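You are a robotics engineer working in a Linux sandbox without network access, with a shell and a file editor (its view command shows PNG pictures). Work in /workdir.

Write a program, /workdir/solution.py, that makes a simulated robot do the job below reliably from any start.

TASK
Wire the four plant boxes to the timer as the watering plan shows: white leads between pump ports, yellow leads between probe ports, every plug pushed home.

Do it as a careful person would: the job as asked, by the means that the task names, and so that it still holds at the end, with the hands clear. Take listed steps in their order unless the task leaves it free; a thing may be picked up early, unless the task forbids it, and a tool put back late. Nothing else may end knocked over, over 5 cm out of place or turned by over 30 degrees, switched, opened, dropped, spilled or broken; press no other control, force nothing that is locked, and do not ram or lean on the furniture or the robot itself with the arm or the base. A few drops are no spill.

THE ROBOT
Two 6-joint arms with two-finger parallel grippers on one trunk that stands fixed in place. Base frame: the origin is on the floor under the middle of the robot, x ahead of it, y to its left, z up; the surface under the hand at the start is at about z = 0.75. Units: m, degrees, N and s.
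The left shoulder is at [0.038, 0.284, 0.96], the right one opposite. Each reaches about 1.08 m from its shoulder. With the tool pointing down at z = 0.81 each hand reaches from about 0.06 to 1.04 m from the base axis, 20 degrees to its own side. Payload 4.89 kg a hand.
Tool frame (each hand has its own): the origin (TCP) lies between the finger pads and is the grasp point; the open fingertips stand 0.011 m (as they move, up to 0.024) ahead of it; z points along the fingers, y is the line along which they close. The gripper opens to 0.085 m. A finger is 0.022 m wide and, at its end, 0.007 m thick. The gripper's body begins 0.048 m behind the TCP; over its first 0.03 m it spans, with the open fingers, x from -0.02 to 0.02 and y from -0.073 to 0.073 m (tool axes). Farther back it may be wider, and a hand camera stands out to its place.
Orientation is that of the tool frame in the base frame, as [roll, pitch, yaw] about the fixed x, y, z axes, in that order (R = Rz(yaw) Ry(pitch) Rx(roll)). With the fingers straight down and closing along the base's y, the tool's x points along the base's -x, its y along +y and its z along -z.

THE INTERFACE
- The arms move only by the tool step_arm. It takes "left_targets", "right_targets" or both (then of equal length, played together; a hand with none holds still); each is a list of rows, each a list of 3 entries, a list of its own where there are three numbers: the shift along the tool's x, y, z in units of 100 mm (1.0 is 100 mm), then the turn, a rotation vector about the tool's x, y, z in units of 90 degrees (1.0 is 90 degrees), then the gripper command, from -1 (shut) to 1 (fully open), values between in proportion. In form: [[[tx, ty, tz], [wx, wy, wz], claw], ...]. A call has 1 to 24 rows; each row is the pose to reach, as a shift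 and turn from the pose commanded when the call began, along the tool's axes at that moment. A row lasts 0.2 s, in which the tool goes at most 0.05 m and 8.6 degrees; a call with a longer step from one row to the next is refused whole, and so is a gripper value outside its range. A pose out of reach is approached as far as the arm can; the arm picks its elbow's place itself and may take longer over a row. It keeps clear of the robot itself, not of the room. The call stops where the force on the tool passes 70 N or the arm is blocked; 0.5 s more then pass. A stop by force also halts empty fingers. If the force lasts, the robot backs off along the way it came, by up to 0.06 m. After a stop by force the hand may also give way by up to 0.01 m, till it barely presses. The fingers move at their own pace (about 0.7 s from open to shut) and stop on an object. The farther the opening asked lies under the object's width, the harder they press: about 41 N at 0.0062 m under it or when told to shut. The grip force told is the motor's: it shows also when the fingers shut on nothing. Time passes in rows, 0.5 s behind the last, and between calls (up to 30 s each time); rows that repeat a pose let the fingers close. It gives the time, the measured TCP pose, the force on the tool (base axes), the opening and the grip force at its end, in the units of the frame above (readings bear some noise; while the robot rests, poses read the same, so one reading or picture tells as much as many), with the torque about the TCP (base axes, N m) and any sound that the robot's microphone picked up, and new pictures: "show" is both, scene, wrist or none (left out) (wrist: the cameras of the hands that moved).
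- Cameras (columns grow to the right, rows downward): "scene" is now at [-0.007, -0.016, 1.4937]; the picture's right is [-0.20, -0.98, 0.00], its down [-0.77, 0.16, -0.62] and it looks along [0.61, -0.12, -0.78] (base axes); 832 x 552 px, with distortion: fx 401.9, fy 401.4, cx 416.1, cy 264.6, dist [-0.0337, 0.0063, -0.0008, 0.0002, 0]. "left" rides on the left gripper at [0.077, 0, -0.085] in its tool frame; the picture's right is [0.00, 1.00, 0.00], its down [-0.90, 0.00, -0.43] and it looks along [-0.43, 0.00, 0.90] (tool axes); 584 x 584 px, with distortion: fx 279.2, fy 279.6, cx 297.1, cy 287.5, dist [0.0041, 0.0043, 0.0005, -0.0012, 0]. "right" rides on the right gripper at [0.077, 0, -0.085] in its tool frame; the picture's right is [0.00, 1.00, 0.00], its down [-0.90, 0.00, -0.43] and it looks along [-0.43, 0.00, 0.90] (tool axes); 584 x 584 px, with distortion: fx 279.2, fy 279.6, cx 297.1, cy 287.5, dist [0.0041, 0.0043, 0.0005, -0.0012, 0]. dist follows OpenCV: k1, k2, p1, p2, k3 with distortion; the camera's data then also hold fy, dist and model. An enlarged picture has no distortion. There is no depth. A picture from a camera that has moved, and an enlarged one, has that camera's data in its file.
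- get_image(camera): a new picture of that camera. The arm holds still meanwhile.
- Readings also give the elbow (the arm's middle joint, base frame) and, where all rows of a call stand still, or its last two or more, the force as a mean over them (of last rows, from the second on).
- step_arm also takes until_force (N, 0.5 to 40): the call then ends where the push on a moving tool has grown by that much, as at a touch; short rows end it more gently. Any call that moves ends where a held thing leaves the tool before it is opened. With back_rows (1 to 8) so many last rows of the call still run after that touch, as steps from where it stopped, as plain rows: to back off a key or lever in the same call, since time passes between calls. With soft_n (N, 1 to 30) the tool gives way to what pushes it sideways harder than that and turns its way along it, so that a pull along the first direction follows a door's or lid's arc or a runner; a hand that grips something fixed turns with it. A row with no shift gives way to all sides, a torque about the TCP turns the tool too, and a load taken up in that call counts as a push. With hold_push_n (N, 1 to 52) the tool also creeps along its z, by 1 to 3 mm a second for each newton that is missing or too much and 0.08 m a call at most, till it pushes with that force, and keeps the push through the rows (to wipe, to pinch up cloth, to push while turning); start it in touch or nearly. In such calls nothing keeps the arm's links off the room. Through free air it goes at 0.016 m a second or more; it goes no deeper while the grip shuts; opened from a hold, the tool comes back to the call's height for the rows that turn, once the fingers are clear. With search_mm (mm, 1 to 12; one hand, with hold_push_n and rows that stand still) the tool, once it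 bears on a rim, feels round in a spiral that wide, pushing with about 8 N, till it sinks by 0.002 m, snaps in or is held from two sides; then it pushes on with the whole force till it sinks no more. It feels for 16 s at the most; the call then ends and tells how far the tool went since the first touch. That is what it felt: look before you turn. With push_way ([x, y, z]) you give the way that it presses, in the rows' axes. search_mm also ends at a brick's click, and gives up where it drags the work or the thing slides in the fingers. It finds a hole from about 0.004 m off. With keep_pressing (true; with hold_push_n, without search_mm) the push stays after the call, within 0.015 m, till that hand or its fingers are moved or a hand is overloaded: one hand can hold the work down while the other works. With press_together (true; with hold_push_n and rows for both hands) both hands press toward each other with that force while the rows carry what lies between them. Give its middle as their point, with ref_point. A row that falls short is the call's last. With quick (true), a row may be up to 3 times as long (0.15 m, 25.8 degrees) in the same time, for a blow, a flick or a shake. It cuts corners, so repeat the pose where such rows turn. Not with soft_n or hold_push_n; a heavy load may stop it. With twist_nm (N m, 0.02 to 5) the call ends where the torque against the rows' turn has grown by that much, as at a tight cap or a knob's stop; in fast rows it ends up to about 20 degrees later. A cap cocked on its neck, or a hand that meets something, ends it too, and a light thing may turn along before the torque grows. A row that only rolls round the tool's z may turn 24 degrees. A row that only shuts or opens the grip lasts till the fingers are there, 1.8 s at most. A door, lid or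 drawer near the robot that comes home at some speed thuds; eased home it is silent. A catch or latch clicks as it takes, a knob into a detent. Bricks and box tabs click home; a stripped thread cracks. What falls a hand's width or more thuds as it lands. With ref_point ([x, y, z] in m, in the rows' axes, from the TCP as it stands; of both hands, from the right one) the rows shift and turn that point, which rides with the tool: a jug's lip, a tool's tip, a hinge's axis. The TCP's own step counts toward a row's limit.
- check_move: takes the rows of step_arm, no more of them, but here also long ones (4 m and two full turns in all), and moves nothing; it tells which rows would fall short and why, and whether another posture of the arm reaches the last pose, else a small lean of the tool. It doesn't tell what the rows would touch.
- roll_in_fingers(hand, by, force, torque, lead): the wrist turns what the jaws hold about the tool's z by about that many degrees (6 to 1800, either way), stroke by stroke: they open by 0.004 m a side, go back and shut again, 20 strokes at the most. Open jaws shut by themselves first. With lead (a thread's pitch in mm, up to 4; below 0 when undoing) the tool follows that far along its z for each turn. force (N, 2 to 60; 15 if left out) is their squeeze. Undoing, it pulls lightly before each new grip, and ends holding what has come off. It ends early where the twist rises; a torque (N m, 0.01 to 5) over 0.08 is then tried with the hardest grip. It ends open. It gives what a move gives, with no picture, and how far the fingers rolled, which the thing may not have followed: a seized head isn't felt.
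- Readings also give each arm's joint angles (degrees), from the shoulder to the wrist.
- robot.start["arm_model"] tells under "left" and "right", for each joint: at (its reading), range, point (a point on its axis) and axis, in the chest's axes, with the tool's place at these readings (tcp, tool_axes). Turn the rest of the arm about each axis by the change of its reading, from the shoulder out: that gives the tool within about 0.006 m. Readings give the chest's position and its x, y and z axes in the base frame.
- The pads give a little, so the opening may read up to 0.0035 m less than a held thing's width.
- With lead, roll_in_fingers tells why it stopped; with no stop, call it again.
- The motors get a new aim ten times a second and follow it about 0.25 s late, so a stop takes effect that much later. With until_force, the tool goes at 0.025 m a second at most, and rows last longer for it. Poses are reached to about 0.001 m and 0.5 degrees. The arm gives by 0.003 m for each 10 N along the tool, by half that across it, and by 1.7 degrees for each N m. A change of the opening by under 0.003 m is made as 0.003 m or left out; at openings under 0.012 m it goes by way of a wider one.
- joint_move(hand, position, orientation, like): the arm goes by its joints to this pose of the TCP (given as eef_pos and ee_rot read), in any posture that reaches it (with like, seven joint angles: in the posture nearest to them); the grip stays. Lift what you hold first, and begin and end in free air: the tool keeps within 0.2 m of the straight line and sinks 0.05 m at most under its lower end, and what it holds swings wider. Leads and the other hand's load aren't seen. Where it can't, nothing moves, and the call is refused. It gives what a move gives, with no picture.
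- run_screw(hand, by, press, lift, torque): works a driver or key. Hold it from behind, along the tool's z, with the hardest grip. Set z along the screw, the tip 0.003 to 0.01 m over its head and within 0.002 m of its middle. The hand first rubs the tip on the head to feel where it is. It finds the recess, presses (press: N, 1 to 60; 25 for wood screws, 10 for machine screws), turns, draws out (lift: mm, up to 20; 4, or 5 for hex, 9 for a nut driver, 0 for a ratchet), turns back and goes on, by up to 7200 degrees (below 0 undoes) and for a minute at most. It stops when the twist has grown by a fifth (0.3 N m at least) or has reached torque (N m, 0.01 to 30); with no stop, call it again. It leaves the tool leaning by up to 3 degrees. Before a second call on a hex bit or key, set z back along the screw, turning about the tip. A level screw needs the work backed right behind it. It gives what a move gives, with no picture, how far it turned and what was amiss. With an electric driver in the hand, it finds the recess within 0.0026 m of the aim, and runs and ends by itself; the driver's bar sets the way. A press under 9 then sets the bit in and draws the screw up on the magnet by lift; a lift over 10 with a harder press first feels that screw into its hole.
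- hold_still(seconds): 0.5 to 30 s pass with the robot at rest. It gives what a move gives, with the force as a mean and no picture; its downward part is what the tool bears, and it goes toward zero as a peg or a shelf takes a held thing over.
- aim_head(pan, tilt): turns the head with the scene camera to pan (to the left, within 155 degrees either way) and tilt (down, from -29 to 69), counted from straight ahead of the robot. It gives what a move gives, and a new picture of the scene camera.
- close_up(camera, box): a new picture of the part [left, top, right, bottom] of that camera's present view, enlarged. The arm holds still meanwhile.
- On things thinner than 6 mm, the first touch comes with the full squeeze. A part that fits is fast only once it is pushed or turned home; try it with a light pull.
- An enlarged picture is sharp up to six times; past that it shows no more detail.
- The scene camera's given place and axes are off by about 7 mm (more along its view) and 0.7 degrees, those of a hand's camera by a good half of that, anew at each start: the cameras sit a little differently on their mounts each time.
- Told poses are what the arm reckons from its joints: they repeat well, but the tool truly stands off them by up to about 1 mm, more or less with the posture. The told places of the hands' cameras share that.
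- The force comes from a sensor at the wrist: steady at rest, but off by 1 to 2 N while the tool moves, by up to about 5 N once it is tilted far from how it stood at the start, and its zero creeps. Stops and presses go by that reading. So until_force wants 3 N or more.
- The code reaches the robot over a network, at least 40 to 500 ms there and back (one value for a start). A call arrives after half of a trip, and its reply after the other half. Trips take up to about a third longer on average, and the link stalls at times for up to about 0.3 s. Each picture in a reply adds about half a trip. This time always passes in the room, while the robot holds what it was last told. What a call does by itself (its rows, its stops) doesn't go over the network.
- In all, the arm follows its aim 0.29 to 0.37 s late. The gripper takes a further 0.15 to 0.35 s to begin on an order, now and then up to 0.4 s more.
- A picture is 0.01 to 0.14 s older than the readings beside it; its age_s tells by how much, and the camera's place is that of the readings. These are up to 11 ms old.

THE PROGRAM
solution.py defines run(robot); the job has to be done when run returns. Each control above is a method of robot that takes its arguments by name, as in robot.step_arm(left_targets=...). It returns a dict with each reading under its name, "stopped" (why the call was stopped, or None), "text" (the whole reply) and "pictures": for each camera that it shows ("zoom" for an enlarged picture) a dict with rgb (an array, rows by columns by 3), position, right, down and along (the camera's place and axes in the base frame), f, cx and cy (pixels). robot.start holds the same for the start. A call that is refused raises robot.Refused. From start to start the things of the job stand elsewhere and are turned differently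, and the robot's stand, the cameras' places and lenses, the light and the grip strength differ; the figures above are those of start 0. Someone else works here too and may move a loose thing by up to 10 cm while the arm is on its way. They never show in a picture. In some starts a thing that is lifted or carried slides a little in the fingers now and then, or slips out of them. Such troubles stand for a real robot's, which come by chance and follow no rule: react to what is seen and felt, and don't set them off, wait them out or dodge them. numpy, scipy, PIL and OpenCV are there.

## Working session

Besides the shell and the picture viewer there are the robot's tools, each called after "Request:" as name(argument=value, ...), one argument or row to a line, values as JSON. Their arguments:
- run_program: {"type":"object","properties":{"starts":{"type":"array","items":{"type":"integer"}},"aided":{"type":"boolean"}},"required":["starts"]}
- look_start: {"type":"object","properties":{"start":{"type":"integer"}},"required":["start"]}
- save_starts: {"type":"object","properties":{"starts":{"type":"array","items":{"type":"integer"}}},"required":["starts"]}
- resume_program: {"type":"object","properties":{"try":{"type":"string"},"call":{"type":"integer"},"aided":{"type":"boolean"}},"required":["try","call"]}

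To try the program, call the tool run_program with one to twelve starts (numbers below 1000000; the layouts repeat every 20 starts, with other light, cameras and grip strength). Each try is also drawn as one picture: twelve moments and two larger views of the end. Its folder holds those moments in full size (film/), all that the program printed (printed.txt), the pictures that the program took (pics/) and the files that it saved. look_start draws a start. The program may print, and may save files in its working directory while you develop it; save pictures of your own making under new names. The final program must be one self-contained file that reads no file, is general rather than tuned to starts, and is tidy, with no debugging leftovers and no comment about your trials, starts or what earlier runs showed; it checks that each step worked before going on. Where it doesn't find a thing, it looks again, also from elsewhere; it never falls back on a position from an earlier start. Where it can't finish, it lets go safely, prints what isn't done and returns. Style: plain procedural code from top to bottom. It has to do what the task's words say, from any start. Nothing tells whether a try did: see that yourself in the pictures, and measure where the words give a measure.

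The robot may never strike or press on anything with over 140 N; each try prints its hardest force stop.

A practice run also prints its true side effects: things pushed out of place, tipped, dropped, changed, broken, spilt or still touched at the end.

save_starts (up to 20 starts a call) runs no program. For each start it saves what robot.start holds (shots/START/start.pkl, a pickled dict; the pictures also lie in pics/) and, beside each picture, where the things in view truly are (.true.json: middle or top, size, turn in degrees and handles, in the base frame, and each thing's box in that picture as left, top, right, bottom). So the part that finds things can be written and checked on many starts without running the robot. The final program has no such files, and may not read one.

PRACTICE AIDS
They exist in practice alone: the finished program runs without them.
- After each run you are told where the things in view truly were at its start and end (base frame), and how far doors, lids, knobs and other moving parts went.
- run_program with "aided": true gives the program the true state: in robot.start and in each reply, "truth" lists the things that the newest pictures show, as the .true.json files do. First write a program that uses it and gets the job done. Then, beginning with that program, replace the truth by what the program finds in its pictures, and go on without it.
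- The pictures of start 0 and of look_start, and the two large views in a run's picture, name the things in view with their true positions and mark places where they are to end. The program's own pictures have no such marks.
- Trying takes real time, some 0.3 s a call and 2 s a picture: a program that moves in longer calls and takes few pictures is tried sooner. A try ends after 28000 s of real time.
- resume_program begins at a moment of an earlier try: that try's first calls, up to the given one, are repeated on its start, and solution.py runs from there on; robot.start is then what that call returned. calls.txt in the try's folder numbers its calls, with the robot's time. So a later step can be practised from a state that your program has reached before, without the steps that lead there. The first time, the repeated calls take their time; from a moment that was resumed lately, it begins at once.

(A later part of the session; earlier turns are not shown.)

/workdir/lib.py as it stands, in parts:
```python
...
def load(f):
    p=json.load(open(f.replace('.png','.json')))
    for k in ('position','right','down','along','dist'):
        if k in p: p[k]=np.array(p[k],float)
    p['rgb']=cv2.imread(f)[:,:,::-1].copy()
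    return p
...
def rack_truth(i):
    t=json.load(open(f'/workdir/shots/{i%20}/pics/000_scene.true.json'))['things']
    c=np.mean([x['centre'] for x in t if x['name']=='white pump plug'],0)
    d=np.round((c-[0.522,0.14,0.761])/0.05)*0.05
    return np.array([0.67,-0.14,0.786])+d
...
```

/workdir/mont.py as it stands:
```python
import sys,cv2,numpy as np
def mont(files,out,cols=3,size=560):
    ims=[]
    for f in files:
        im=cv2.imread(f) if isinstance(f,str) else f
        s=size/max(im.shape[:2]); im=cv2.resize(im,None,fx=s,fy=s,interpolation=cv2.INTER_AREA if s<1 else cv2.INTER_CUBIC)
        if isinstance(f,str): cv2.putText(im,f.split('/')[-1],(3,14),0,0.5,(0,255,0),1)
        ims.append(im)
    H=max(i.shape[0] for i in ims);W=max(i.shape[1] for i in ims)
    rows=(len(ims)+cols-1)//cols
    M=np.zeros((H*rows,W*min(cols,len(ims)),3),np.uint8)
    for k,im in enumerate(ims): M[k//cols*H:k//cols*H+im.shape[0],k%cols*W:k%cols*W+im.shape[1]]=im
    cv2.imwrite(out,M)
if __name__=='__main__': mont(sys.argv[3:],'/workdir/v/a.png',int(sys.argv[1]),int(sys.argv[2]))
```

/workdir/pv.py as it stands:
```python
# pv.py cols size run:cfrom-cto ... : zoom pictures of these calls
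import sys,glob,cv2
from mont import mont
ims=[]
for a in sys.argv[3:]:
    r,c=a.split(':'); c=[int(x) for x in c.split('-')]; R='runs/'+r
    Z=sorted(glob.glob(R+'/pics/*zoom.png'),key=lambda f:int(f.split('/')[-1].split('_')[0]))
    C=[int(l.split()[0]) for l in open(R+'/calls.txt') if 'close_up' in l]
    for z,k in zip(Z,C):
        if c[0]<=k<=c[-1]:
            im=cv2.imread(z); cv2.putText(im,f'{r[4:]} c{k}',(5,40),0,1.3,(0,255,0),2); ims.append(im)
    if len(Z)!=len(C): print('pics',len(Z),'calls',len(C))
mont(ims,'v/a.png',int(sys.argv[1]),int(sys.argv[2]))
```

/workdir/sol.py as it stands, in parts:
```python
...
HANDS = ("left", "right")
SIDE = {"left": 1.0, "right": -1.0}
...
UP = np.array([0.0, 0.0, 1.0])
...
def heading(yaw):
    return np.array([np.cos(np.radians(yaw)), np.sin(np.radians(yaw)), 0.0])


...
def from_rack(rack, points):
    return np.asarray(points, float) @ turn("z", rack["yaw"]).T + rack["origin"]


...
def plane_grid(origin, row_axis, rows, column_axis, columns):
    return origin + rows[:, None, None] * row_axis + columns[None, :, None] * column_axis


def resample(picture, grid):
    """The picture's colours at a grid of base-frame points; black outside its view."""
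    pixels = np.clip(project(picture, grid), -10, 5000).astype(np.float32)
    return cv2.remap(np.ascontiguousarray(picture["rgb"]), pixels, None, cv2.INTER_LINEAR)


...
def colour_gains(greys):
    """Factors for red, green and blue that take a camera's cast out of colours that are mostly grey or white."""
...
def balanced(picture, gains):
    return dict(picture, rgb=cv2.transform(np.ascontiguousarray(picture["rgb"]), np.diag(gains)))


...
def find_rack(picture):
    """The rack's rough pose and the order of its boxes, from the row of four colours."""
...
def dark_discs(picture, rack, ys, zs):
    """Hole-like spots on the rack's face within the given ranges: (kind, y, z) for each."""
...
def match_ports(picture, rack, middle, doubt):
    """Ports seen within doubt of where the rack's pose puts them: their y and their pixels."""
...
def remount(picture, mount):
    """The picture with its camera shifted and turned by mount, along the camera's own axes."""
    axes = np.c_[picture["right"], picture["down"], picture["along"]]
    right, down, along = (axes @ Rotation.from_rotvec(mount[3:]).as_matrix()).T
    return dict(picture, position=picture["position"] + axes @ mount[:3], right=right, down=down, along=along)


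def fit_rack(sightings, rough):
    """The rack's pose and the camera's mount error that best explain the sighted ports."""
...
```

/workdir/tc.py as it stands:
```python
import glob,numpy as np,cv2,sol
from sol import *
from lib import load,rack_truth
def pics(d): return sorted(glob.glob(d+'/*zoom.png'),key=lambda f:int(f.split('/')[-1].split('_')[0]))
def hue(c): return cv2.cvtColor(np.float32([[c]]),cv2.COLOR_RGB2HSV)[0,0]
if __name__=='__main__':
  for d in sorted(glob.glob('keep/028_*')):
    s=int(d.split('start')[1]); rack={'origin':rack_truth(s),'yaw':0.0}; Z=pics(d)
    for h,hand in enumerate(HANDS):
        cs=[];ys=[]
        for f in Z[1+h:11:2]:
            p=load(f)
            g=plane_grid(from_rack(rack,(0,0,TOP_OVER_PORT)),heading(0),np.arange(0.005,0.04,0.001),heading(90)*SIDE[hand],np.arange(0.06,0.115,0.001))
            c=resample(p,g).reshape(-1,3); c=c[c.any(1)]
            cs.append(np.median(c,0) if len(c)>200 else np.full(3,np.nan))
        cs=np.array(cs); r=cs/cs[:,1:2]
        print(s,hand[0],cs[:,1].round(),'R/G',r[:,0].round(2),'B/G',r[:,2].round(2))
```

Request:
run_program(
  starts=[101,102,103,104,105,106,107,108,109,110,111,112],
)

```text
start 101: the program ran to its end; ended at 1185 s after 387 calls; force stops 0; side effects: none; picture: runs/034_start101/film.png
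truly, at the start (base frame, m): white pump lead middle [0.549, 0.3, 0.758]; white pump plug middle [0.53, 0.184, 0.761], turned 180.0 degrees; white pump plug middle [0.568, 0.184, 0.761], turned 180.0 degrees; white pump lead middle [0.601, 0.265, 0.758]; white pump plug middle [0.582, 0.381, 0.761], turned 0.0 degrees; white pump plug middle [0.62, 0.381, 0.761], turned 0.0 degrees; white pump lead middle [0.653, 0.299, 0.758]; white pump plug middle [0.634, 0.183, 0.761], turned 180.0 degrees; white pump plug middle [0.672, 0.183, 0.761], turned 180.0 degrees; white pump lead middle [0.705, 0.264, 0.758]; white pump plug middle [0.686, 0.381, 0.761], turned 0.0 degrees; white pump plug middle [0.724, 0.38, 0.761], turned 0.0 degrees; yellow probe lead middle [0.544, -0.288, 0.758]; yellow probe plug middle [0.525, -0.169, 0.761], turned 0.0 degrees; yellow probe plug middle [0.563, -0.169, 0.761], turned 0.0 degrees; yellow probe lead middle [0.596, -0.253, 0.758]
truly, at the end (base frame, m): white pump lead middle [0.691, -0.082, 0.774]; white pump plug middle [0.757, 0.054, 0.785], turned -89.0 degrees; white pump plug middle [0.757, -0.217, 0.786], turned -91.0 degrees; white pump lead middle [0.666, 0.176, 0.775]; white pump plug middle [0.757, 0.085, 0.786], turned -91.0 degrees; white pump plug middle [0.757, 0.268, 0.786], turned -89.0 degrees; white pump lead middle [0.664, -0.013, 0.766]; white pump plug middle [0.757, -0.142, 0.786], turned -92.0 degrees; white pump plug middle [0.757, 0.114, 0.786], turned -88.0 degrees; white pump lead middle [0.695, 0.129, 0.774]; white pump plug middle [0.757, 0.025, 0.787], turned -89.0 degrees; white pump plug middle [0.757, 0.194, 0.786], turned -91.0 degrees; yellow probe lead middle [0.693, 0.101, 0.774];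 yellow probe plug middle [0.759, -0.035, 0.786], turned -90.0 degrees; yellow probe plug middle [0.759, 0.237, 0.786], turned -89.0 degrees; yellow probe lead middle [0.666, -0.156, 0.776]
All eight leads are plugged in as the plan shows.

start 102: the program ran to its end; ended at 1143 s after 382 calls; force stops 0; side effects: none; picture: runs/034_start102/film.png
truly, at the start (base frame, m): white pump lead middle [0.45, 0.202, 0.758]; white pump plug middle [0.432, 0.086, 0.761], turned -179.0 degrees; white pump plug middle [0.47, 0.086, 0.761], turned -179.0 degrees; white pump lead middle [0.502, 0.168, 0.758]; white pump plug middle [0.482, 0.284, 0.761], turned 1.0 degrees; white pump plug middle [0.52, 0.284, 0.761], turned 1.0 degrees; white pump lead middle [0.554, 0.203, 0.758]; white pump plug middle [0.536, 0.087, 0.761], turned -179.0 degrees; white pump plug middle [0.574, 0.088, 0.761], turned -179.0 degrees; white pump lead middle [0.606, 0.169, 0.758]; white pump plug middle [0.586, 0.285, 0.761], turned 1.0 degrees; white pump plug middle [0.624, 0.286, 0.761], turned 1.0 degrees; yellow probe lead middle [0.441, -0.396, 0.758]; yellow probe plug middle [0.418, -0.278, 0.761], turned 1.0 degrees; yellow probe plug middle [0.457, -0.277, 0.761], turned 1.0 degrees; yellow probe lead middle [0.491, -0.36, 0.758]
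truly, at the end (base frame, m): white pump lead middle [0.594, -0.182, 0.775]; white pump plug middle [0.657, -0.046, 0.786], turned -89.0 degrees; white pump plug middle [0.657, -0.317, 0.786], turned -92.0 degrees; white pump lead middle [0.565, 0.077, 0.776]; white pump plug middle [0.657, -0.015, 0.786], turned -91.0 degrees; white pump plug middle [0.657, 0.168, 0.786], turned -89.0 degrees; white pump lead middle [0.565, -0.111, 0.765]; white pump plug middle [0.657, -0.242, 0.786], turned -92.0 degrees; white pump plug middle [0.657, 0.014, 0.786], turned -89.0 degrees; white pump lead middle [0.579, 0.022, 0.776]; white pump plug middle [0.657, -0.075, 0.787], turned -90.0 degrees; white pump plug middle [0.657, 0.094, 0.786], turned -89.0 degrees; yellow probe lead middle [0.588, 0.0, 0.771]; yellow probe plug middle [0.659, -0.135, 0.786], turned -91.0 degrees; yellow probe plug middle [0.659, 0.136, 0.786], turned -89.0 degrees; yellow probe lead middle [0.566, -0.256, 0.776]
All eight leads are plugged in as the plan shows.

start 103: the program ran to its end; ended at 1211 s after 387 calls; force stops 0; side effects: none; picture: runs/034_start103/film.png
truly, at the start (base frame, m): white pump lead middle [0.494, 0.207, 0.758]; white pump plug middle [0.475, 0.091, 0.761], turned 180.0 degrees; white pump plug middle [0.513, 0.091, 0.761], turned 180.0 degrees; white pump lead middle [0.546, 0.172, 0.758]; white pump plug middle [0.527, 0.289, 0.761], turned 0.0 degrees; white pump plug middle [0.565, 0.288, 0.761], turned 0.0 degrees; white pump lead middle [0.598, 0.207, 0.758]; white pump plug middle [0.579, 0.091, 0.761], turned 180.0 degrees; white pump plug middle [0.617, 0.091, 0.761], turned 180.0 degrees; white pump lead middle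 [0.65, 0.172, 0.758]; white pump plug middle [0.631, 0.288, 0.761], turned 0.0 degrees; white pump plug middle [0.669, 0.288, 0.761], turned 0.0 degrees; yellow probe lead middle [0.494, -0.388, 0.758]; yellow probe plug middle [0.475, -0.269, 0.761], turned 0.0 degrees; yellow probe plug middle [0.513, -0.269, 0.761], turned 0.0 degrees; yellow probe lead middle [0.546, -0.353, 0.758]
truly, at the end (base frame, m): white pump lead middle [0.643, -0.183, 0.774]; white pump plug middle [0.707, -0.046, 0.786], turned -88.0 degrees; white pump plug middle [0.707, -0.317, 0.786], turned -92.0 degrees; white pump lead middle [0.616, 0.076, 0.775]; white pump plug middle [0.707, -0.015, 0.786], turned -91.0 degrees; white pump plug middle [0.707, 0.168, 0.786], turned -89.0 degrees; white pump lead middle [0.614, -0.112, 0.767]; white pump plug middle [0.707, -0.242, 0.786], turned -92.0 degrees; white pump plug middle [0.707, 0.014, 0.785], turned -88.0 degrees; white pump lead middle [0.646, 0.031, 0.774]; white pump plug middle [0.707, -0.075, 0.787], turned -89.0 degrees; white pump plug middle [0.707, 0.094, 0.786], turned -90.0 degrees; yellow probe lead middle [0.641, -0.001, 0.773]; yellow probe plug middle [0.709, -0.135, 0.786], turned -90.0 degrees; yellow probe plug middle [0.709, 0.136, 0.786], turned -89.0 degrees; yellow probe lead middle [0.616, -0.255, 0.777]
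All eight leads are plugged in as the plan shows.

start 104: the program ran to its end; ended at 1264 s after 392 calls; force stops 0; side effects: none; picture: runs/034_start104/film.png
truly, at the start (base frame, m): white pump lead middle [0.492, 0.282, 0.758]; white pump plug middle [0.462, 0.168, 0.761], turned 175.0 degrees; white pump plug middle [0.5, 0.165, 0.761], turned 175.0 degrees; white pump lead middle [0.54, 0.242, 0.758]; white pump plug middle [0.533, 0.36, 0.761], turned -5.0 degrees; white pump plug middle [0.571, 0.356, 0.761], turned -5.0 degrees; white pump lead middle [0.596, 0.272, 0.758]; white pump plug middle [0.566, 0.159, 0.761], turned 175.0 degrees; white pump plug middle [0.603, 0.155, 0.761], turned 175.0 degrees; white pump lead middle [0.644, 0.232, 0.758]; white pump plug middle [0.636, 0.35, 0.761], turned -5.0 degrees; white pump plug middle [0.674, 0.346, 0.761], turned -5.0 degrees; yellow probe lead middle [0.5, -0.342, 0.758]; yellow probe plug middle [0.478, -0.225, 0.761], turned 2.0 degrees; yellow probe plug middle [0.516, -0.224, 0.761], turned 2.0 degrees; yellow probe lead middle [0.551, -0.306, 0.758]
truly, at the end (base frame, m): white pump lead middle [0.64, -0.131, 0.774]; white pump plug middle [0.707, 0.004, 0.785], turned -88.0 degrees; white pump plug middle [0.707, -0.267, 0.786], turned -92.0 degrees; white pump lead middle [0.613, 0.128, 0.778]; white pump plug middle [0.707, 0.035, 0.786], turned -91.0 degrees; white pump plug middle [0.707, 0.218, 0.786], turned -88.0 degrees; white pump lead middle [0.614, -0.062, 0.766]; white pump plug middle [0.707, -0.192, 0.786], turned -91.0 degrees; white pump plug middle [0.707, 0.064, 0.786], turned -88.0 degrees; white pump lead middle [0.64, 0.087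, 0.78]; white pump plug middle [0.707, -0.025, 0.786], turned -90.0 degrees; white pump plug middle [0.707, 0.144, 0.786], turned -91.0 degrees; yellow probe lead middle [0.643, 0.052, 0.776]; yellow probe plug middle [0.709, -0.085, 0.786], turned -90.0 degrees; yellow probe plug middle [0.709, 0.187, 0.786], turned -89.0 degrees; yellow probe lead middle [0.616, -0.206, 0.775]
All eight leads are plugged in as the plan shows.

start 105: the program ran to its end; ended at 1201 s after 387 calls; force stops 0; side effects: none; picture: runs/034_start105/film.png
truly, at the start (base frame, m): white pump lead middle [0.441, 0.37, 0.758]; white pump plug middle [0.411, 0.256, 0.761], turned 175.0 degrees; white pump plug middle [0.449, 0.253, 0.761], turned 175.0 degrees; white pump lead middle [0.489, 0.331, 0.758]; white pump plug middle [0.48, 0.448, 0.761], turned -5.0 degrees; white pump plug middle [0.518, 0.445, 0.761], turned -5.0 degrees; white pump lead middle [0.544, 0.361, 0.758]; white pump plug middle [0.515, 0.247, 0.761], turned 175.0 degrees; white pump plug middle [0.553, 0.244, 0.761], turned 175.0 degrees; white pump lead middle [0.593, 0.322, 0.758]; white pump plug middle [0.584, 0.439, 0.761], turned -5.0 degrees; white pump plug middle [0.622, 0.436, 0.761], turned -5.0 degrees; yellow probe lead middle [0.442, -0.244, 0.758]; yellow probe plug middle [0.418, -0.126, 0.761], turned 2.0 degrees; yellow probe plug middle [0.456, -0.125, 0.761], turned 2.0 degrees; yellow probe lead middle [0.492, -0.207, 0.758]
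truly, at the end (base frame, m): white pump lead middle [0.588, -0.032, 0.774]; white pump plug middle [0.657, 0.104, 0.786], turned -88.0 degrees; white pump plug middle [0.657, -0.167, 0.786], turned -92.0 degrees; white pump lead middle [0.566, 0.226, 0.776]; white pump plug middle [0.657, 0.135, 0.786], turned -91.0 degrees; white pump plug middle [0.657, 0.318, 0.786], turned -89.0 degrees; white pump lead middle [0.564, 0.038, 0.767]; white pump plug middle [0.657, -0.092, 0.786], turned -92.0 degrees; white pump plug middle [0.657, 0.164, 0.786], turned -88.0 degrees; white pump lead middle [0.589, 0.189, 0.781]; white pump plug middle [0.657, 0.074, 0.787], turned -89.0 degrees; white pump plug middle [0.657, 0.244, 0.786], turned -92.0 degrees; yellow probe lead middle [0.588, 0.15, 0.775]; yellow probe plug middle [0.659, 0.015, 0.786], turned -91.0 degrees; yellow probe plug middle [0.659, 0.286, 0.786], turned -89.0 degrees; yellow probe lead middle [0.566, -0.106, 0.775]
All eight leads are plugged in as the plan shows.

start 106: the program ran to its end; ended at 1159 s after 382 calls; force stops 0; side effects: none; picture: runs/034_start106/film.png
truly, at the start (base frame, m): white pump lead middle [0.444, 0.307, 0.758]; white pump plug middle [0.425, 0.191, 0.761], turned 180.0 degrees; white pump plug middle [0.463, 0.191, 0.761], turned 180.0 degrees; white pump lead middle [0.496, 0.272, 0.758]; white pump plug middle [0.477, 0.389, 0.761], turned 0.0 degrees; white pump plug middle [0.515, 0.389, 0.761], turned 0.0 degrees; white pump lead middle [0.548, 0.307, 0.758]; white pump plug middle [0.529, 0.191, 0.761], turned 180.0 degrees; white pump plug middle [0.567, 0.191, 0.761], turned 180.0 degrees; white pump lead middle [0.6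, 0.272, 0.758]; white pump plug middle [0.581, 0.388, 0.761], turned 0.0 degrees; white pump plug middle [0.619, 0.388, 0.761], turned 0.0 degrees; yellow probe lead middle [0.444, -0.288, 0.758]; yellow probe plug middle [0.425, -0.169, 0.761], turned 0.0 degrees; yellow probe plug middle [0.463, -0.169, 0.761], turned 0.0 degrees; yellow probe lead middle [0.496, -0.253, 0.758]
truly, at the end (base frame, m): white pump lead middle [0.593, -0.082, 0.775]; white pump plug middle [0.657, 0.054, 0.785], turned -89.0 degrees; white pump plug middle [0.657, -0.217, 0.786], turned -92.0 degrees; white pump lead middle [0.566, 0.176, 0.776]; white pump plug middle [0.657, 0.085, 0.786], turned -91.0 degrees; white pump plug middle [0.657, 0.268, 0.786], turned -89.0 degrees; white pump lead middle [0.564, -0.013, 0.765]; white pump plug middle [0.657, -0.142, 0.786], turned -92.0 degrees; white pump plug middle [0.657, 0.114, 0.786], turned -88.0 degrees; white pump lead middle [0.596, 0.13, 0.774]; white pump plug middle [0.657, 0.025, 0.787], turned -90.0 degrees; white pump plug middle [0.657, 0.194, 0.786], turned -90.0 degrees; yellow probe lead middle [0.591, 0.1, 0.772]; yellow probe plug middle [0.659, -0.035, 0.786], turned -90.0 degrees; yellow probe plug middle [0.659, 0.236, 0.786], turned -89.0 degrees; yellow probe lead middle [0.567, -0.155, 0.775]
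All eight leads are plugged in as the plan shows.

start 107: the program ran to its end; ended at 1171 s after 387 calls; force stops 0; side effects: none; picture: runs/034_start107/film.png
truly, at the start (base frame, m): white pump lead middle [0.547, 0.311, 0.758]; white pump plug middle [0.521, 0.197, 0.761], turned 176.0 degrees; white pump plug middle [0.558, 0.194, 0.761], turned 176.0 degrees; white pump lead middle [0.597, 0.273, 0.758]; white pump plug middle [0.585, 0.39, 0.761], turned -4.0 degrees; white pump plug middle [0.623, 0.388, 0.761], turned -4.0 degrees; white pump lead middle [0.651, 0.305, 0.758]; white pump plug middle [0.624, 0.19, 0.761], turned 176.0 degrees; white pump plug middle [0.662, 0.188, 0.761], turned 176.0 degrees; white pump lead middle [0.7, 0.267, 0.758]; white pump plug middle [0.689, 0.384, 0.761], turned -4.0 degrees; white pump plug middle [0.727, 0.381, 0.761], turned -4.0 degrees; yellow probe lead middle [0.55, -0.279, 0.758]; yellow probe plug middle [0.534, -0.161, 0.761], turned -2.0 degrees; yellow probe plug middle [0.572, -0.162, 0.761], turned -2.0 degrees; yellow probe lead middle [0.602, -0.246, 0.758]
truly, at the end (base frame, m): white pump lead middle [0.691, -0.082, 0.774]; white pump plug middle [0.757, 0.054, 0.786], turned -89.0 degrees; white pump plug middle [0.757, -0.217, 0.786], turned -91.0 degrees; white pump lead middle [0.666, 0.176, 0.775]; white pump plug middle [0.757, 0.085, 0.786], turned -91.0 degrees; white pump plug middle [0.757, 0.268, 0.786], turned -89.0 degrees; white pump lead middle [0.664, -0.013, 0.766]; white pump plug middle [0.757, -0.142, 0.786], turned -92.0 degrees; white pump plug middle [0.757, 0.114, 0.786], turned -89.0 degrees; white pump lead middle [0.693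, 0.131, 0.775]; white pump plug middle [0.757, 0.024, 0.787], turned -89.0 degrees; white pump plug middle [0.757, 0.194, 0.786], turned -91.0 degrees; yellow probe lead middle [0.693, 0.101, 0.774]; yellow probe plug middle [0.759, -0.035, 0.786], turned -90.0 degrees; yellow probe plug middle [0.759, 0.236, 0.786], turned -89.0 degrees; yellow probe lead middle [0.666, -0.156, 0.776]
All eight leads are plugged in as the plan shows.

start 108: the program ran to its end; ended at 1254 s after 397 calls; force stops 0; side effects: none; picture: runs/034_start108/film.png
truly, at the start (base frame, m): white pump lead middle [0.445, 0.219, 0.758]; white pump plug middle [0.421, 0.104, 0.761], turned 178.0 degrees; white pump plug middle [0.459, 0.102, 0.761], turned 178.0 degrees; white pump lead middle [0.496, 0.182, 0.758]; white pump plug middle [0.481, 0.299, 0.761], turned -2.0 degrees; white pump plug middle [0.519, 0.297, 0.761], turned -2.0 degrees; white pump lead middle [0.549, 0.215, 0.758]; white pump plug middle [0.525, 0.099, 0.761], turned 178.0 degrees; white pump plug middle [0.563, 0.098, 0.761], turned 178.0 degrees; white pump lead middle [0.6, 0.177, 0.758]; white pump plug middle [0.585, 0.294, 0.761], turned -2.0 degrees; white pump plug middle [0.623, 0.293, 0.761], turned -2.0 degrees; yellow probe lead middle [0.447, -0.395, 0.758]; yellow probe plug middle [0.424, -0.277, 0.761], turned 2.0 degrees; yellow probe plug middle [0.462, -0.276, 0.761], turned 2.0 degrees; yellow probe lead middle [0.497, -0.359, 0.758]
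truly, at the end (base frame, m): white pump lead middle [0.596, -0.183, 0.776]; white pump plug middle [0.657, -0.046, 0.786], turned -89.0 degrees; white pump plug middle [0.657, -0.317, 0.786], turned -91.0 degrees; white pump lead middle [0.565, 0.077, 0.776]; white pump plug middle [0.657, -0.015, 0.786], turned -91.0 degrees; white pump plug middle [0.657, 0.168, 0.786], turned -89.0 degrees; white pump lead middle [0.565, -0.112, 0.764]; white pump plug middle [0.657, -0.242, 0.786], turned -92.0 degrees; white pump plug middle [0.657, 0.014, 0.785], turned -88.0 degrees; white pump lead middle [0.595, 0.035, 0.774]; white pump plug middle [0.657, -0.075, 0.787], turned -89.0 degrees; white pump plug middle [0.657, 0.094, 0.786], turned -91.0 degrees; yellow probe lead middle [0.593, 0.001, 0.773]; yellow probe plug middle [0.659, -0.135, 0.786], turned -90.0 degrees; yellow probe plug middle [0.659, 0.137, 0.786], turned -89.0 degrees; yellow probe lead middle [0.566, -0.255, 0.776]
All eight leads are plugged in as the plan shows.

start 109: the program ran to its end; ended at 1237 s after 397 calls; force stops 0; side effects: none; picture: runs/034_start109/film.png
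truly, at the start (base frame, m): white pump lead middle [0.544, 0.207, 0.758]; white pump plug middle [0.525, 0.091, 0.761], turned 180.0 degrees; white pump plug middle [0.563, 0.091, 0.761], turned 180.0 degrees; white pump lead middle [0.596, 0.172, 0.758]; white pump plug middle [0.577, 0.288, 0.761], turned 0.0 degrees; white pump plug middle [0.615, 0.288, 0.761], turned 0.0 degrees; white pump lead middle [0.648, 0.207, 0.758]; white pump plug middle [0.629, 0.091, 0.761], turned 180.0 degrees; white pump plug middle [0.667, 0.091, 0.761], turned 180.0 degrees; white pump lead middle [0.7, 0.172, 0.758]; white pump plug middle [0.681, 0.288, 0.761], turned 0.0 degrees; white pump plug middle [0.719, 0.288, 0.761], turned 0.0 degrees; yellow probe lead middle [0.544, -0.388, 0.758]; yellow probe plug middle [0.525, -0.269, 0.761], turned 0.0 degrees; yellow probe plug middle [0.563, -0.269, 0.761], turned 0.0 degrees; yellow probe lead middle [0.596, -0.353, 0.758]
truly, at the end (base frame, m): white pump lead middle [0.692, -0.182, 0.774]; white pump plug middle [0.757, -0.046, 0.785], turned -89.0 degrees; white pump plug middle [0.757, -0.317, 0.786], turned -91.0 degrees; white pump lead middle [0.666, 0.076, 0.775]; white pump plug middle [0.757, -0.015, 0.786], turned -91.0 degrees; white pump plug middle [0.757, 0.168, 0.786], turned -89.0 degrees; white pump lead middle [0.664, -0.112, 0.765]; white pump plug middle [0.757, -0.242, 0.786], turned -92.0 degrees; white pump plug middle [0.757, 0.014, 0.785], turned -88.0 degrees; white pump lead middle [0.695, 0.03, 0.774]; white pump plug middle [0.757, -0.075, 0.787], turned -90.0 degrees; white pump plug middle [0.757, 0.094, 0.786], turned -90.0 degrees; yellow probe lead middle [0.692, 0.001, 0.773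]; yellow probe plug middle [0.759, -0.135, 0.786], turned -90.0 degrees; yellow probe plug middle [0.759, 0.136, 0.786], turned -89.0 degrees; yellow probe lead middle [0.666, -0.256, 0.775]
All eight leads are plugged in as the plan shows.

start 110: the program ran to its end; ended at 1289 s after 407 calls; force stops 0; side effects: none; picture: runs/034_start110/film.png
truly, at the start (base frame, m): white pump lead middle [0.444, 0.307, 0.758]; white pump plug middle [0.425, 0.191, 0.761], turned 180.0 degrees; white pump plug middle [0.463, 0.191, 0.761], turned 180.0 degrees; white pump lead middle [0.496, 0.272, 0.758]; white pump plug middle [0.477, 0.389, 0.761], turned 0.0 degrees; white pump plug middle [0.515, 0.389, 0.761], turned 0.0 degrees; white pump lead middle [0.548, 0.307, 0.758]; white pump plug middle [0.529, 0.191, 0.761], turned 180.0 degrees; white pump plug middle [0.567, 0.191, 0.761], turned 180.0 degrees; white pump lead middle [0.6, 0.272, 0.758]; white pump plug middle [0.581, 0.388, 0.761], turned 0.0 degrees; white pump plug middle [0.619, 0.388, 0.761], turned 0.0 degrees; yellow probe lead middle [0.441, -0.291, 0.758]; yellow probe plug middle [0.421, -0.173, 0.761], turned 0.0 degrees; yellow probe plug middle [0.459, -0.173, 0.761], turned 0.0 degrees; yellow probe lead middle [0.492, -0.256, 0.758]
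truly, at the end (base frame, m): white pump lead middle [0.591, -0.082, 0.774]; white pump plug middle [0.657, 0.054, 0.785], turned -89.0 degrees; white pump plug middle [0.657, -0.217, 0.786], turned -92.0 degrees; white pump lead middle [0.564, 0.176, 0.777]; white pump plug middle [0.657, 0.085, 0.786], turned -91.0 degrees; white pump plug middle [0.657, 0.268, 0.786], turned -89.0 degrees; white pump lead middle [0.565, -0.012, 0.765]; white pump plug middle [0.657, -0.142, 0.786], turned -92.0 degrees; white pump plug middle [0.657, 0.114, 0.785], turned -89.0 degrees; white pump lead middle [0.58, 0.124, 0.777]; white pump plug middle [0.657, 0.025, 0.787], turned -90.0 degrees; white pump plug middle [0.657, 0.193, 0.786], turned -89.0 degrees; yellow probe lead middle [0.589, 0.101, 0.772]; yellow probe plug middle [0.659, -0.035, 0.786], turned -91.0 degrees; yellow probe plug middle [0.66, 0.236, 0.786], turned -89.0 degrees; yellow probe lead middle [0.566, -0.156, 0.776]
All eight leads are plugged in as the plan shows.

start 111: the program ran to its end; ended at 1656 s after 561 calls; force stops 0; side effects: none; picture: runs/034_start111/film.png
truly, at the start (base frame, m): white pump lead middle [0.542, 0.353, 0.758]; white pump plug middle [0.517, 0.238, 0.761], turned 177.0 degrees; white pump plug middle [0.555, 0.237, 0.761], turned 177.0 degrees; white pump lead middle [0.592, 0.316, 0.758]; white pump plug middle [0.578, 0.433, 0.761], turned -3.0 degrees; white pump plug middle [0.616, 0.431, 0.761], turned -3.0 degrees; white pump lead middle [0.646, 0.349, 0.758]; white pump plug middle [0.621, 0.234, 0.761], turned 177.0 degrees; white pump plug middle [0.659, 0.232, 0.761], turned 177.0 degrees; white pump lead middle [0.696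, 0.311, 0.758]; white pump plug middle [0.682, 0.428, 0.761], turned -3.0 degrees; white pump plug middle [0.72, 0.427, 0.761], turned -3.0 degrees; yellow probe lead middle [0.544, -0.238, 0.758]; yellow probe plug middle [0.525, -0.119, 0.761], turned 0.0 degrees; yellow probe plug middle [0.563, -0.119, 0.761], turned 0.0 degrees; yellow probe lead middle [0.596, -0.203, 0.758]
truly, at the end (base frame, m): white pump lead middle [0.654, 0.153, 0.772]; white pump plug middle [0.757, 0.243, 0.786], turned -89.0 degrees; white pump plug middle [0.758, 0.075, 0.786], turned 90.0 degrees; white pump lead middle [0.666, 0.007, 0.775]; white pump plug middle [0.758, -0.092, 0.786], turned -92.0 degrees; white pump plug middle [0.758, 0.104, 0.786], turned 90.0 degrees; white pump lead middle [0.696, 0.002, 0.774]; white pump plug middle [0.758, -0.167, 0.786], turned 80.0 degrees; white pump plug middle [0.757, 0.164, 0.786], turned -87.0 degrees; white pump lead middle [0.658, 0.211, 0.791]; white pump plug middle [0.758, 0.135, 0.786], turned 90.0 degrees; white pump plug middle [0.757, 0.318, 0.786], turned -89.0 degrees; yellow probe lead middle [0.672, 0.153, 0.773]; yellow probe plug middle [0.76, 0.015, 0.786], turned -90.0 degrees; yellow probe plug middle [0.759, 0.286, 0.786], turned 91.0 degrees; yellow probe lead middle [0.668, -0.106, 0.775]
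All eight leads are plugged in as the plan shows.

start 112: the program ran to its end; ended at 58 s after 49 calls; force stops 0; side effects: none; picture: runs/034_start112/film.png
truly, at the start (base frame, m): white pump lead middle [0.594, 0.207, 0.758]; white pump plug middle [0.575, 0.091, 0.761], turned 180.0 degrees; white pump plug middle [0.613, 0.091, 0.761], turned 180.0 degrees; white pump lead middle [0.646, 0.172, 0.758]; white pump plug middle [0.627, 0.288, 0.761], turned 0.0 degrees; white pump plug middle [0.665, 0.288, 0.761], turned 0.0 degrees; white pump lead middle [0.698, 0.207, 0.758]; white pump plug middle [0.679, 0.091, 0.761], turned 180.0 degrees; white pump plug middle [0.717, 0.091, 0.761], turned 180.0 degrees; white pump lead middle [0.75, 0.172, 0.758]; white pump plug middle [0.731, 0.288, 0.761], turned 0.0 degrees; white pump plug middle [0.769, 0.288, 0.761], turned 0.0 degrees; yellow probe lead middle [0.59, -0.393, 0.758]; yellow probe plug middle [0.562, -0.276, 0.761], turned 4.0 degrees; yellow probe plug middle [0.6, -0.274, 0.761], turned 4.0 degrees; yellow probe lead middle [0.639, -0.354, 0.758]
truly, at the end (base frame, m): white pump lead middle [0.594, 0.207, 0.758]; white pump plug middle [0.575, 0.091, 0.761], turned 180.0 degrees; white pump plug middle [0.613, 0.091, 0.761], turned 180.0 degrees; white pump lead middle [0.646, 0.172, 0.758]; white pump plug middle [0.627, 0.288, 0.761], turned 0.0 degrees; white pump plug middle [0.665, 0.288, 0.761], turned 0.0 degrees; white pump lead middle [0.698, 0.207, 0.758]; white pump plug middle [0.679, 0.091, 0.761], turned 180.0 degrees; white pump plug middle [0.717, 0.091, 0.761], turned 180.0 degrees; white pump lead middle [0.75, 0.172, 0.758];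 white pump plug middle [0.731, 0.288, 0.761], turned 0.0 degrees; white pump plug middle [0.769, 0.288, 0.761], turned 0.0 degrees; yellow probe lead middle [0.59, -0.393, 0.758]; yellow probe plug middle [0.562, -0.276, 0.761], turned 4.0 degrees; yellow probe plug middle [0.6, -0.274, 0.761], turned 4.0 degrees; yellow probe lead middle [0.639, -0.354, 0.758]
Not done: no lead is plugged in, as the rack, its ports or its plan weren't seen.
```

```bash
cd /workdir && for s in 111 112; do mkdir -p keep/034_start$s; cp -r runs/034_start$s/* keep/034_start$s/; done; ls runs/034_start111/pics | wc -l; python pv.py 5 380 034_start112:3-18
```

```text
354
```

View /workdir/v/a.png

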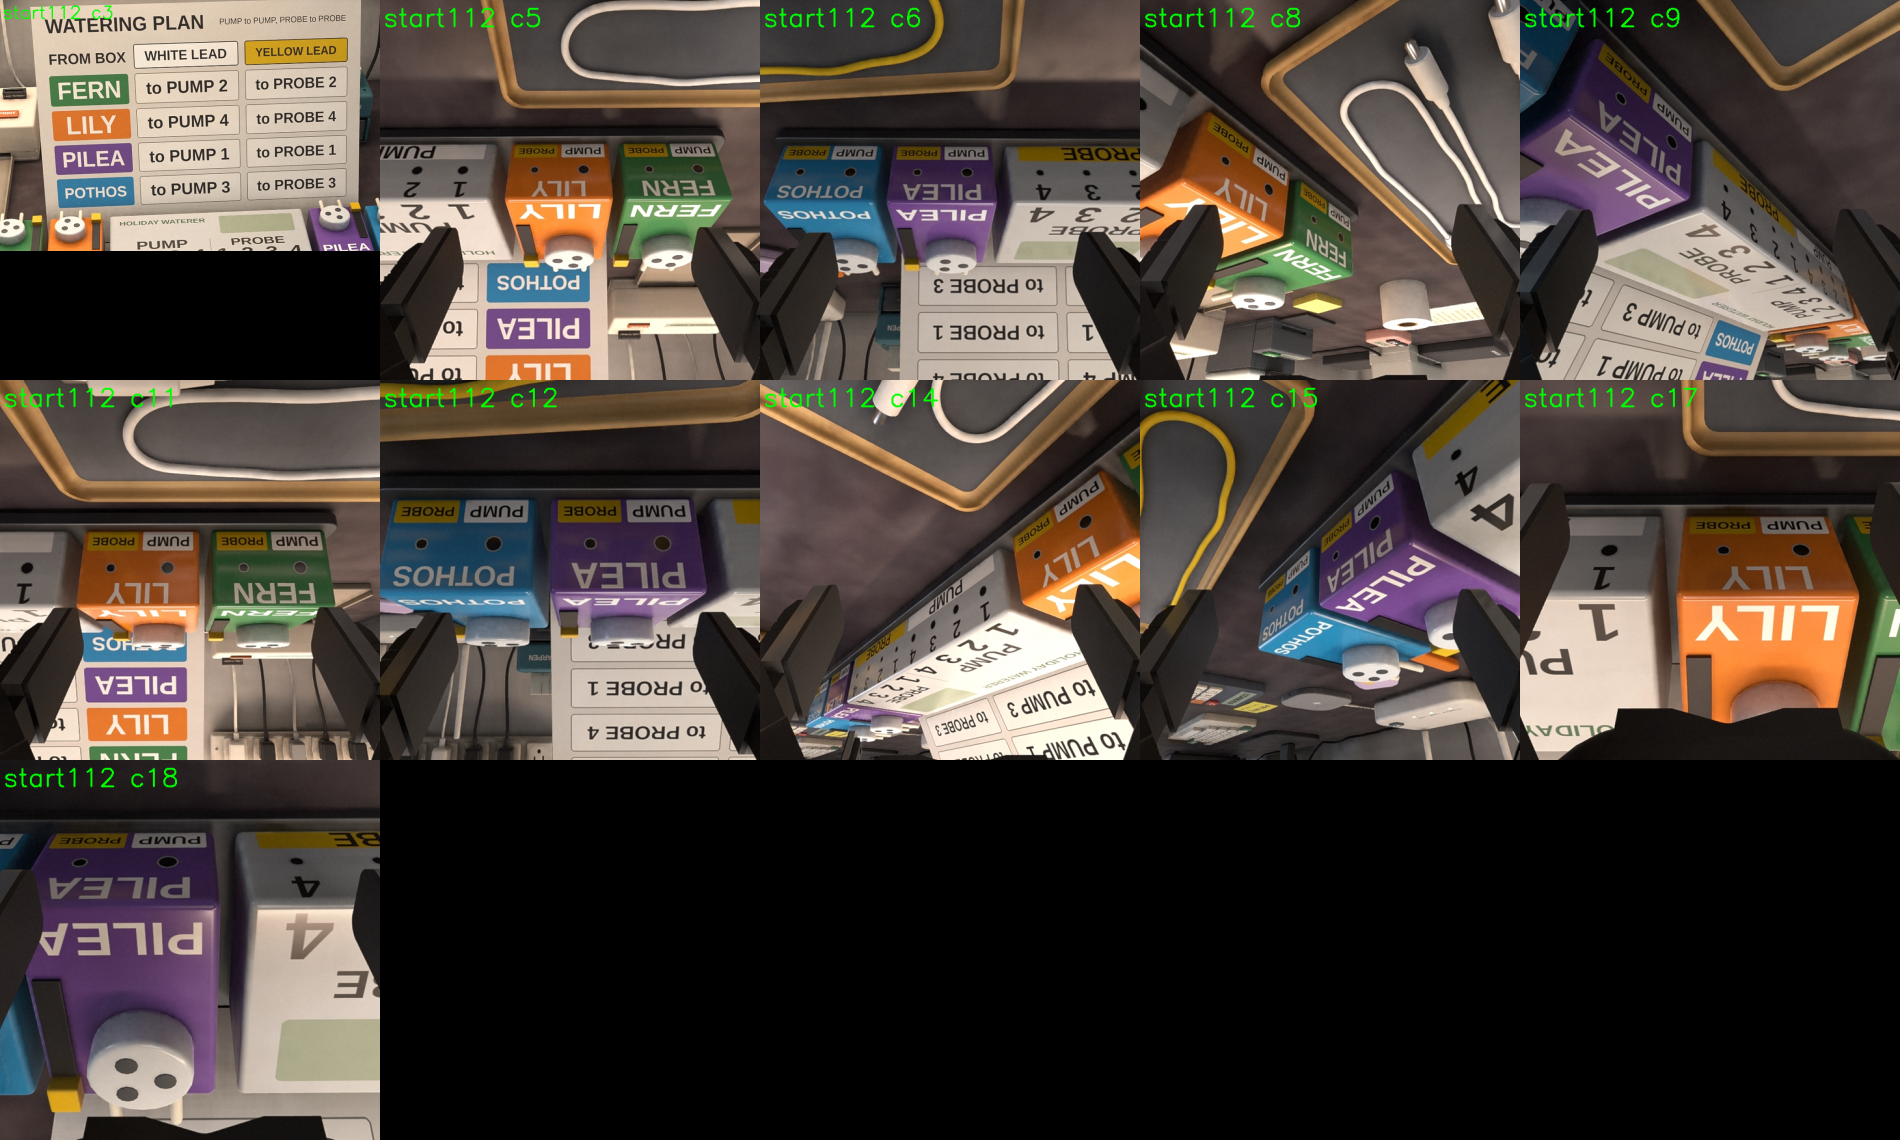

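```bash
cd /workdir && cat > tk.py <<'E'
from tc import *
import sys
def scenes(d): return sorted(glob.glob(d+'/*scene.png'),key=lambda f:int(f.split('/')[-1].split('_')[0]))
def replay(d,rounds=1,verbose=False):
    s=int(d.split('start')[1].split('/')[0]); sc=load(scenes(d)[1]); G=colour_gains(sc['rgb']); rough=find_rack(balanced(sc,G)); Z=pics(d)
    out=f"{s} rough {((rough['origin']-rack_truth(s))*1000).round()} {rough['yaw']} "
    for r in range(rounds):
      for h,hand in enumerate(HANDS):
        rack,mount,S=rough,np.zeros(6),[]; out+='\n   '*verbose+' '+hand[0]+':'
        for f in Z[1+h+10*r:11+10*r:2]:
            p=load(f); ports=match_ports(remount(p,mount),rack,0.16*SIDE[hand],0.02 if S else 0.05)
            if ports: S.append((p,*ports)); rack,mount,miss=fit_rack(S,rough)
            out+=f" {len(ports[0]) if ports else 0}"+(f"({miss*1000:.2f} {((rack['origin']-rack_truth(s))*1000).round()})" if ports and verbose else '')
        out+=f" miss {miss*1000:.2f} err {((from_rack(rack,(0,0.16*SIDE[hand],0))-[0,0.16*SIDE[hand],0]-rack_truth(s))*1000).round(1)} {rack['yaw']:.2f}"+(f" {mount.round(4)}" if verbose else '')
    return out
if __name__=='__main__':
    print(replay('runs/034_start112/pics',3,True))
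    for d in sorted(glob.glob('runs/0[23][3458]_*/pics')):
        if len(pics(d))>11: print(replay(d))
E
python tk.py
```

```text
112 rough [36.  8.  0.] 0.0 
    l: 6(0.03 [-3.  2. -1.]) 4(0.07 [-0. -0. -1.]) 3(0.07 [-0. -0. -1.]) 6(0.07 [-0.  0.  0.]) 3(0.07 [-0.  0.  0.]) miss 0.07 err [-0.4  0.1  0.3] 0.06 [-0.0017  0.0058  0.0008  0.0051  0.0008  0.0023]
    r: 0 0 0 0 0 miss 0.07 err [36.  8.  0.] 0.00 [0. 0. 0. 0. 0. 0.]
    l: 5(0.03 [-2.  2. -1.]) 4(0.07 [ 0.  0. -1.]) 0 7(0.07 [ 0.  0. -2.]) 3(0.09 [-0.  0.  0.]) miss 0.09 err [-0.5  0.1  0.1] 0.13 [-0.0018  0.0056  0.0011  0.0054  0.0014  0.0017]
    r: 0 0 0 0 0 miss 0.09 err [36.  8.  0.] 0.00 [0. 0. 0. 0. 0. 0.]
    l: 7(0.03 [-3.  2. -2.]) 5(0.06 [-0.  0. -1.]) 4(0.08 [-0.  0.  0.]) 6(1.06 [ 5. -1. -2.]) 3(1.39 [ 9.  1. -3.]) miss 1.39 err [-3.4  0.1 -3.2] 4.32 [-0.0034 -0.0006 -0.      0.0003  0.0184 -0.0502]
    r: 0 0 3(0.12 [ 91. -40. -32.]) 0 0 miss 0.12 err [ 92.  -39.9 -32.4] 0.30 [ 0.0004  0.0082 -0.002  -0.0029  0.0006  0.0004]Traceback (most recent call last):
  File "/workdir/tk.py", line 19, in <module>
    if len(pics(d))>11: print(replay(d))
                              ~~~~~~^^^
  File "/workdir/tk.py", line 5, in replay
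    s=int(d.split('start')[1].split('/')[0]); sc=load(scenes(d)[1]); G=colour_gains(sc['rgb']); rough=find_rack(balanced(sc,G)); Z=pics(d)
                                                      ~~~~~~~~~^^^
IndexError: list index out of range
```

```bash
cd /workdir && cat > _x.py <<'E'
from tk import *
from mont import mont
d='runs/034_start112/pics'; s=112
sc=load(scenes(d)[1]); rough=find_rack(balanced(sc,colour_gains(sc['rgb']))); Z=pics(d); ims=[]
print(find_rack(sc)['origin']-rack_truth(s))
for f in Z[2:11:2]:
  for rack in (rough,dict(rough,origin=rack_truth(s))):
    p=load(f); ys,zs=(-0.32,0.0),(-0.057,0.057)
    D=dark_discs(p,rack,ys,zs); m=match_ports(p,rack,-0.16,0.05); print([(k[1],round(y*1000),round(z*1000)) for k,y,z in D],m and m[0])
    g=plane_grid(rack["origin"], UP, np.arange(*zs, .0004), heading(rack["yaw"] + 90), np.arange(*ys, .0004))
    im=resample(p,g)[:,:,::-1].copy()
    for k,y,z in D: cv2.circle(im,(int((y-ys[0])/.0004),int((z-zs[0])/.0004)),16 if k=='pump' else 12,(255,255,255) if k=='pump' else (0,255,255),1)
    ims.append(im[::-1,::-1].copy())
mont(ims,'v/a.png',2,800)
E
python _x.py; ls -d runs/*/pics | while read d; do echo $d $(ls $d | wc -l); done | tail -50 | tr '\n' ' '
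```

```text
[0.036 0.008 0.   ]
[('u', -24, -30), ('u', -157, -30), ('u', -98, -30), ('u', -61, -30), ('u', -292, -29), ('u', -252, -30), ('r', -23, -30), ('r', -198, -30), ('r', -98, -30), ('r', -61, -30), ('r', -292, -29), ('r', -153, -8), ('r', -61, 4), ('r', -162, 48)] None
[('u', -152, -3), ('u', -103, -3), ('u', -72, -4), ('u', -263, -3), ('u', -230, -3), ('r', -152, -4), ('r', -41, -4), ('r', -103, -3), ('r', -72, -3), ('r', -263, -3), ('r', -185, -3), ('r', -148, 15), ('r', -72, 25)] [-0.152 -0.227 -0.045 -0.075 -0.105 -0.184 -0.259]
[('u', -173, -51), ('u', -54, -51), ('u', -8, -51), ('u', -120, -25), ('r', -173, -51), ('r', -54, -51), ('r', -8, -51), ('r', -177, -27)] None
[('u', -153, -4), ('u', -103, -4), ('u', -72, -4), ('u', -40, -4), ('u', -8, -4), ('r', -187, -4), ('r', -103, -4), ('r', -71, -4), ('r', -40, -4), ('r', -8, -4), ('r', -149, 14)] [-0.152 -0.015 -0.045 -0.075 -0.105 -0.184]
[('u', -189, -18), ('u', -289, -18), ('u', -246, -18), ('u', -142, 4), ('r', -189, -18), ('r', -289, -18), ('r', -142, 4)] None
[('u', -262, -4), ('u', -149, -3), ('u', -228, -3), ('r', -183, -3), ('r', -262, -3), ('r', -146, 15)] [-0.152 -0.227 -0.184 -0.259]
[('u', -124, -47), ('u', -304, -47), ('u', -241, -47), ('u', -307, -24), ('u', -188, -21), ('r', -124, -47), ('r', -241, -47), ('r', -244, -24), ('r', -294, -21)] None
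[('u', -261, -2), ('u', -150, -2), ('u', -101, -2), ('u', -228, -1), ('r', -227, -2), ('r', -150, -2), ('r', -101, -2), ('r', -261, -1), ('r', -183, -2), ('r', -146, 16)] [-0.152 -0.227 -0.105 -0.184 -0.259]
[('u', -159, -33), ('u', -153, 3), ('r', -215, -35)] None
[('u', -152, -4), ('u', -102, -4), ('r', -102, -4), ('r', -186, -3), ('r', -148, 15), ('r', -144, 40)] [-0.152 -0.105 -0.184]
runs/024_start5/pics 62 runs/025_start11/pics 274 runs/025_start12/pics 280 runs/025_start13/pics 308 runs/025_start32/pics 320 runs/025_start5/pics 264 runs/025_start9/pics 270 runs/026_start11/pics 12 runs/027_start11/pics 4 runs/028_start100/pics 1498 runs/028_start84/pics 214 runs/028_start85/pics 218 runs/028_start87/pics 214 runs/028_start88/pics 214 runs/028_start91/pics 218 runs/028_start92/pics 228 runs/028_start94/pics 214 runs/028_start95/pics 218 runs/028_start96/pics 214 runs/028_start98/pics 214 runs/028_start99/pics 214 runs/030_start99/pics 2 runs/031_start99/pics 24 runs/032_start99/pics 20 runs/033_start100/pics 218 runs/033_start84/pics 218 runs/033_start87/pics 218 runs/033_start99/pics 254 runs/034_start101/pics 214 runs/034_start102/pics 214 runs/034_start103/pics 214 runs/034_start104/pics 214 runs/034_start105/pics 214 runs/034_start106/pics 214 runs/034_start107/pics 214 runs/034_start108/pics 214 runs/034_start109/pics 214 runs/034_start110/pics 214 runs/034_start111/pics 354 runs/034_start112/pics 70 
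```

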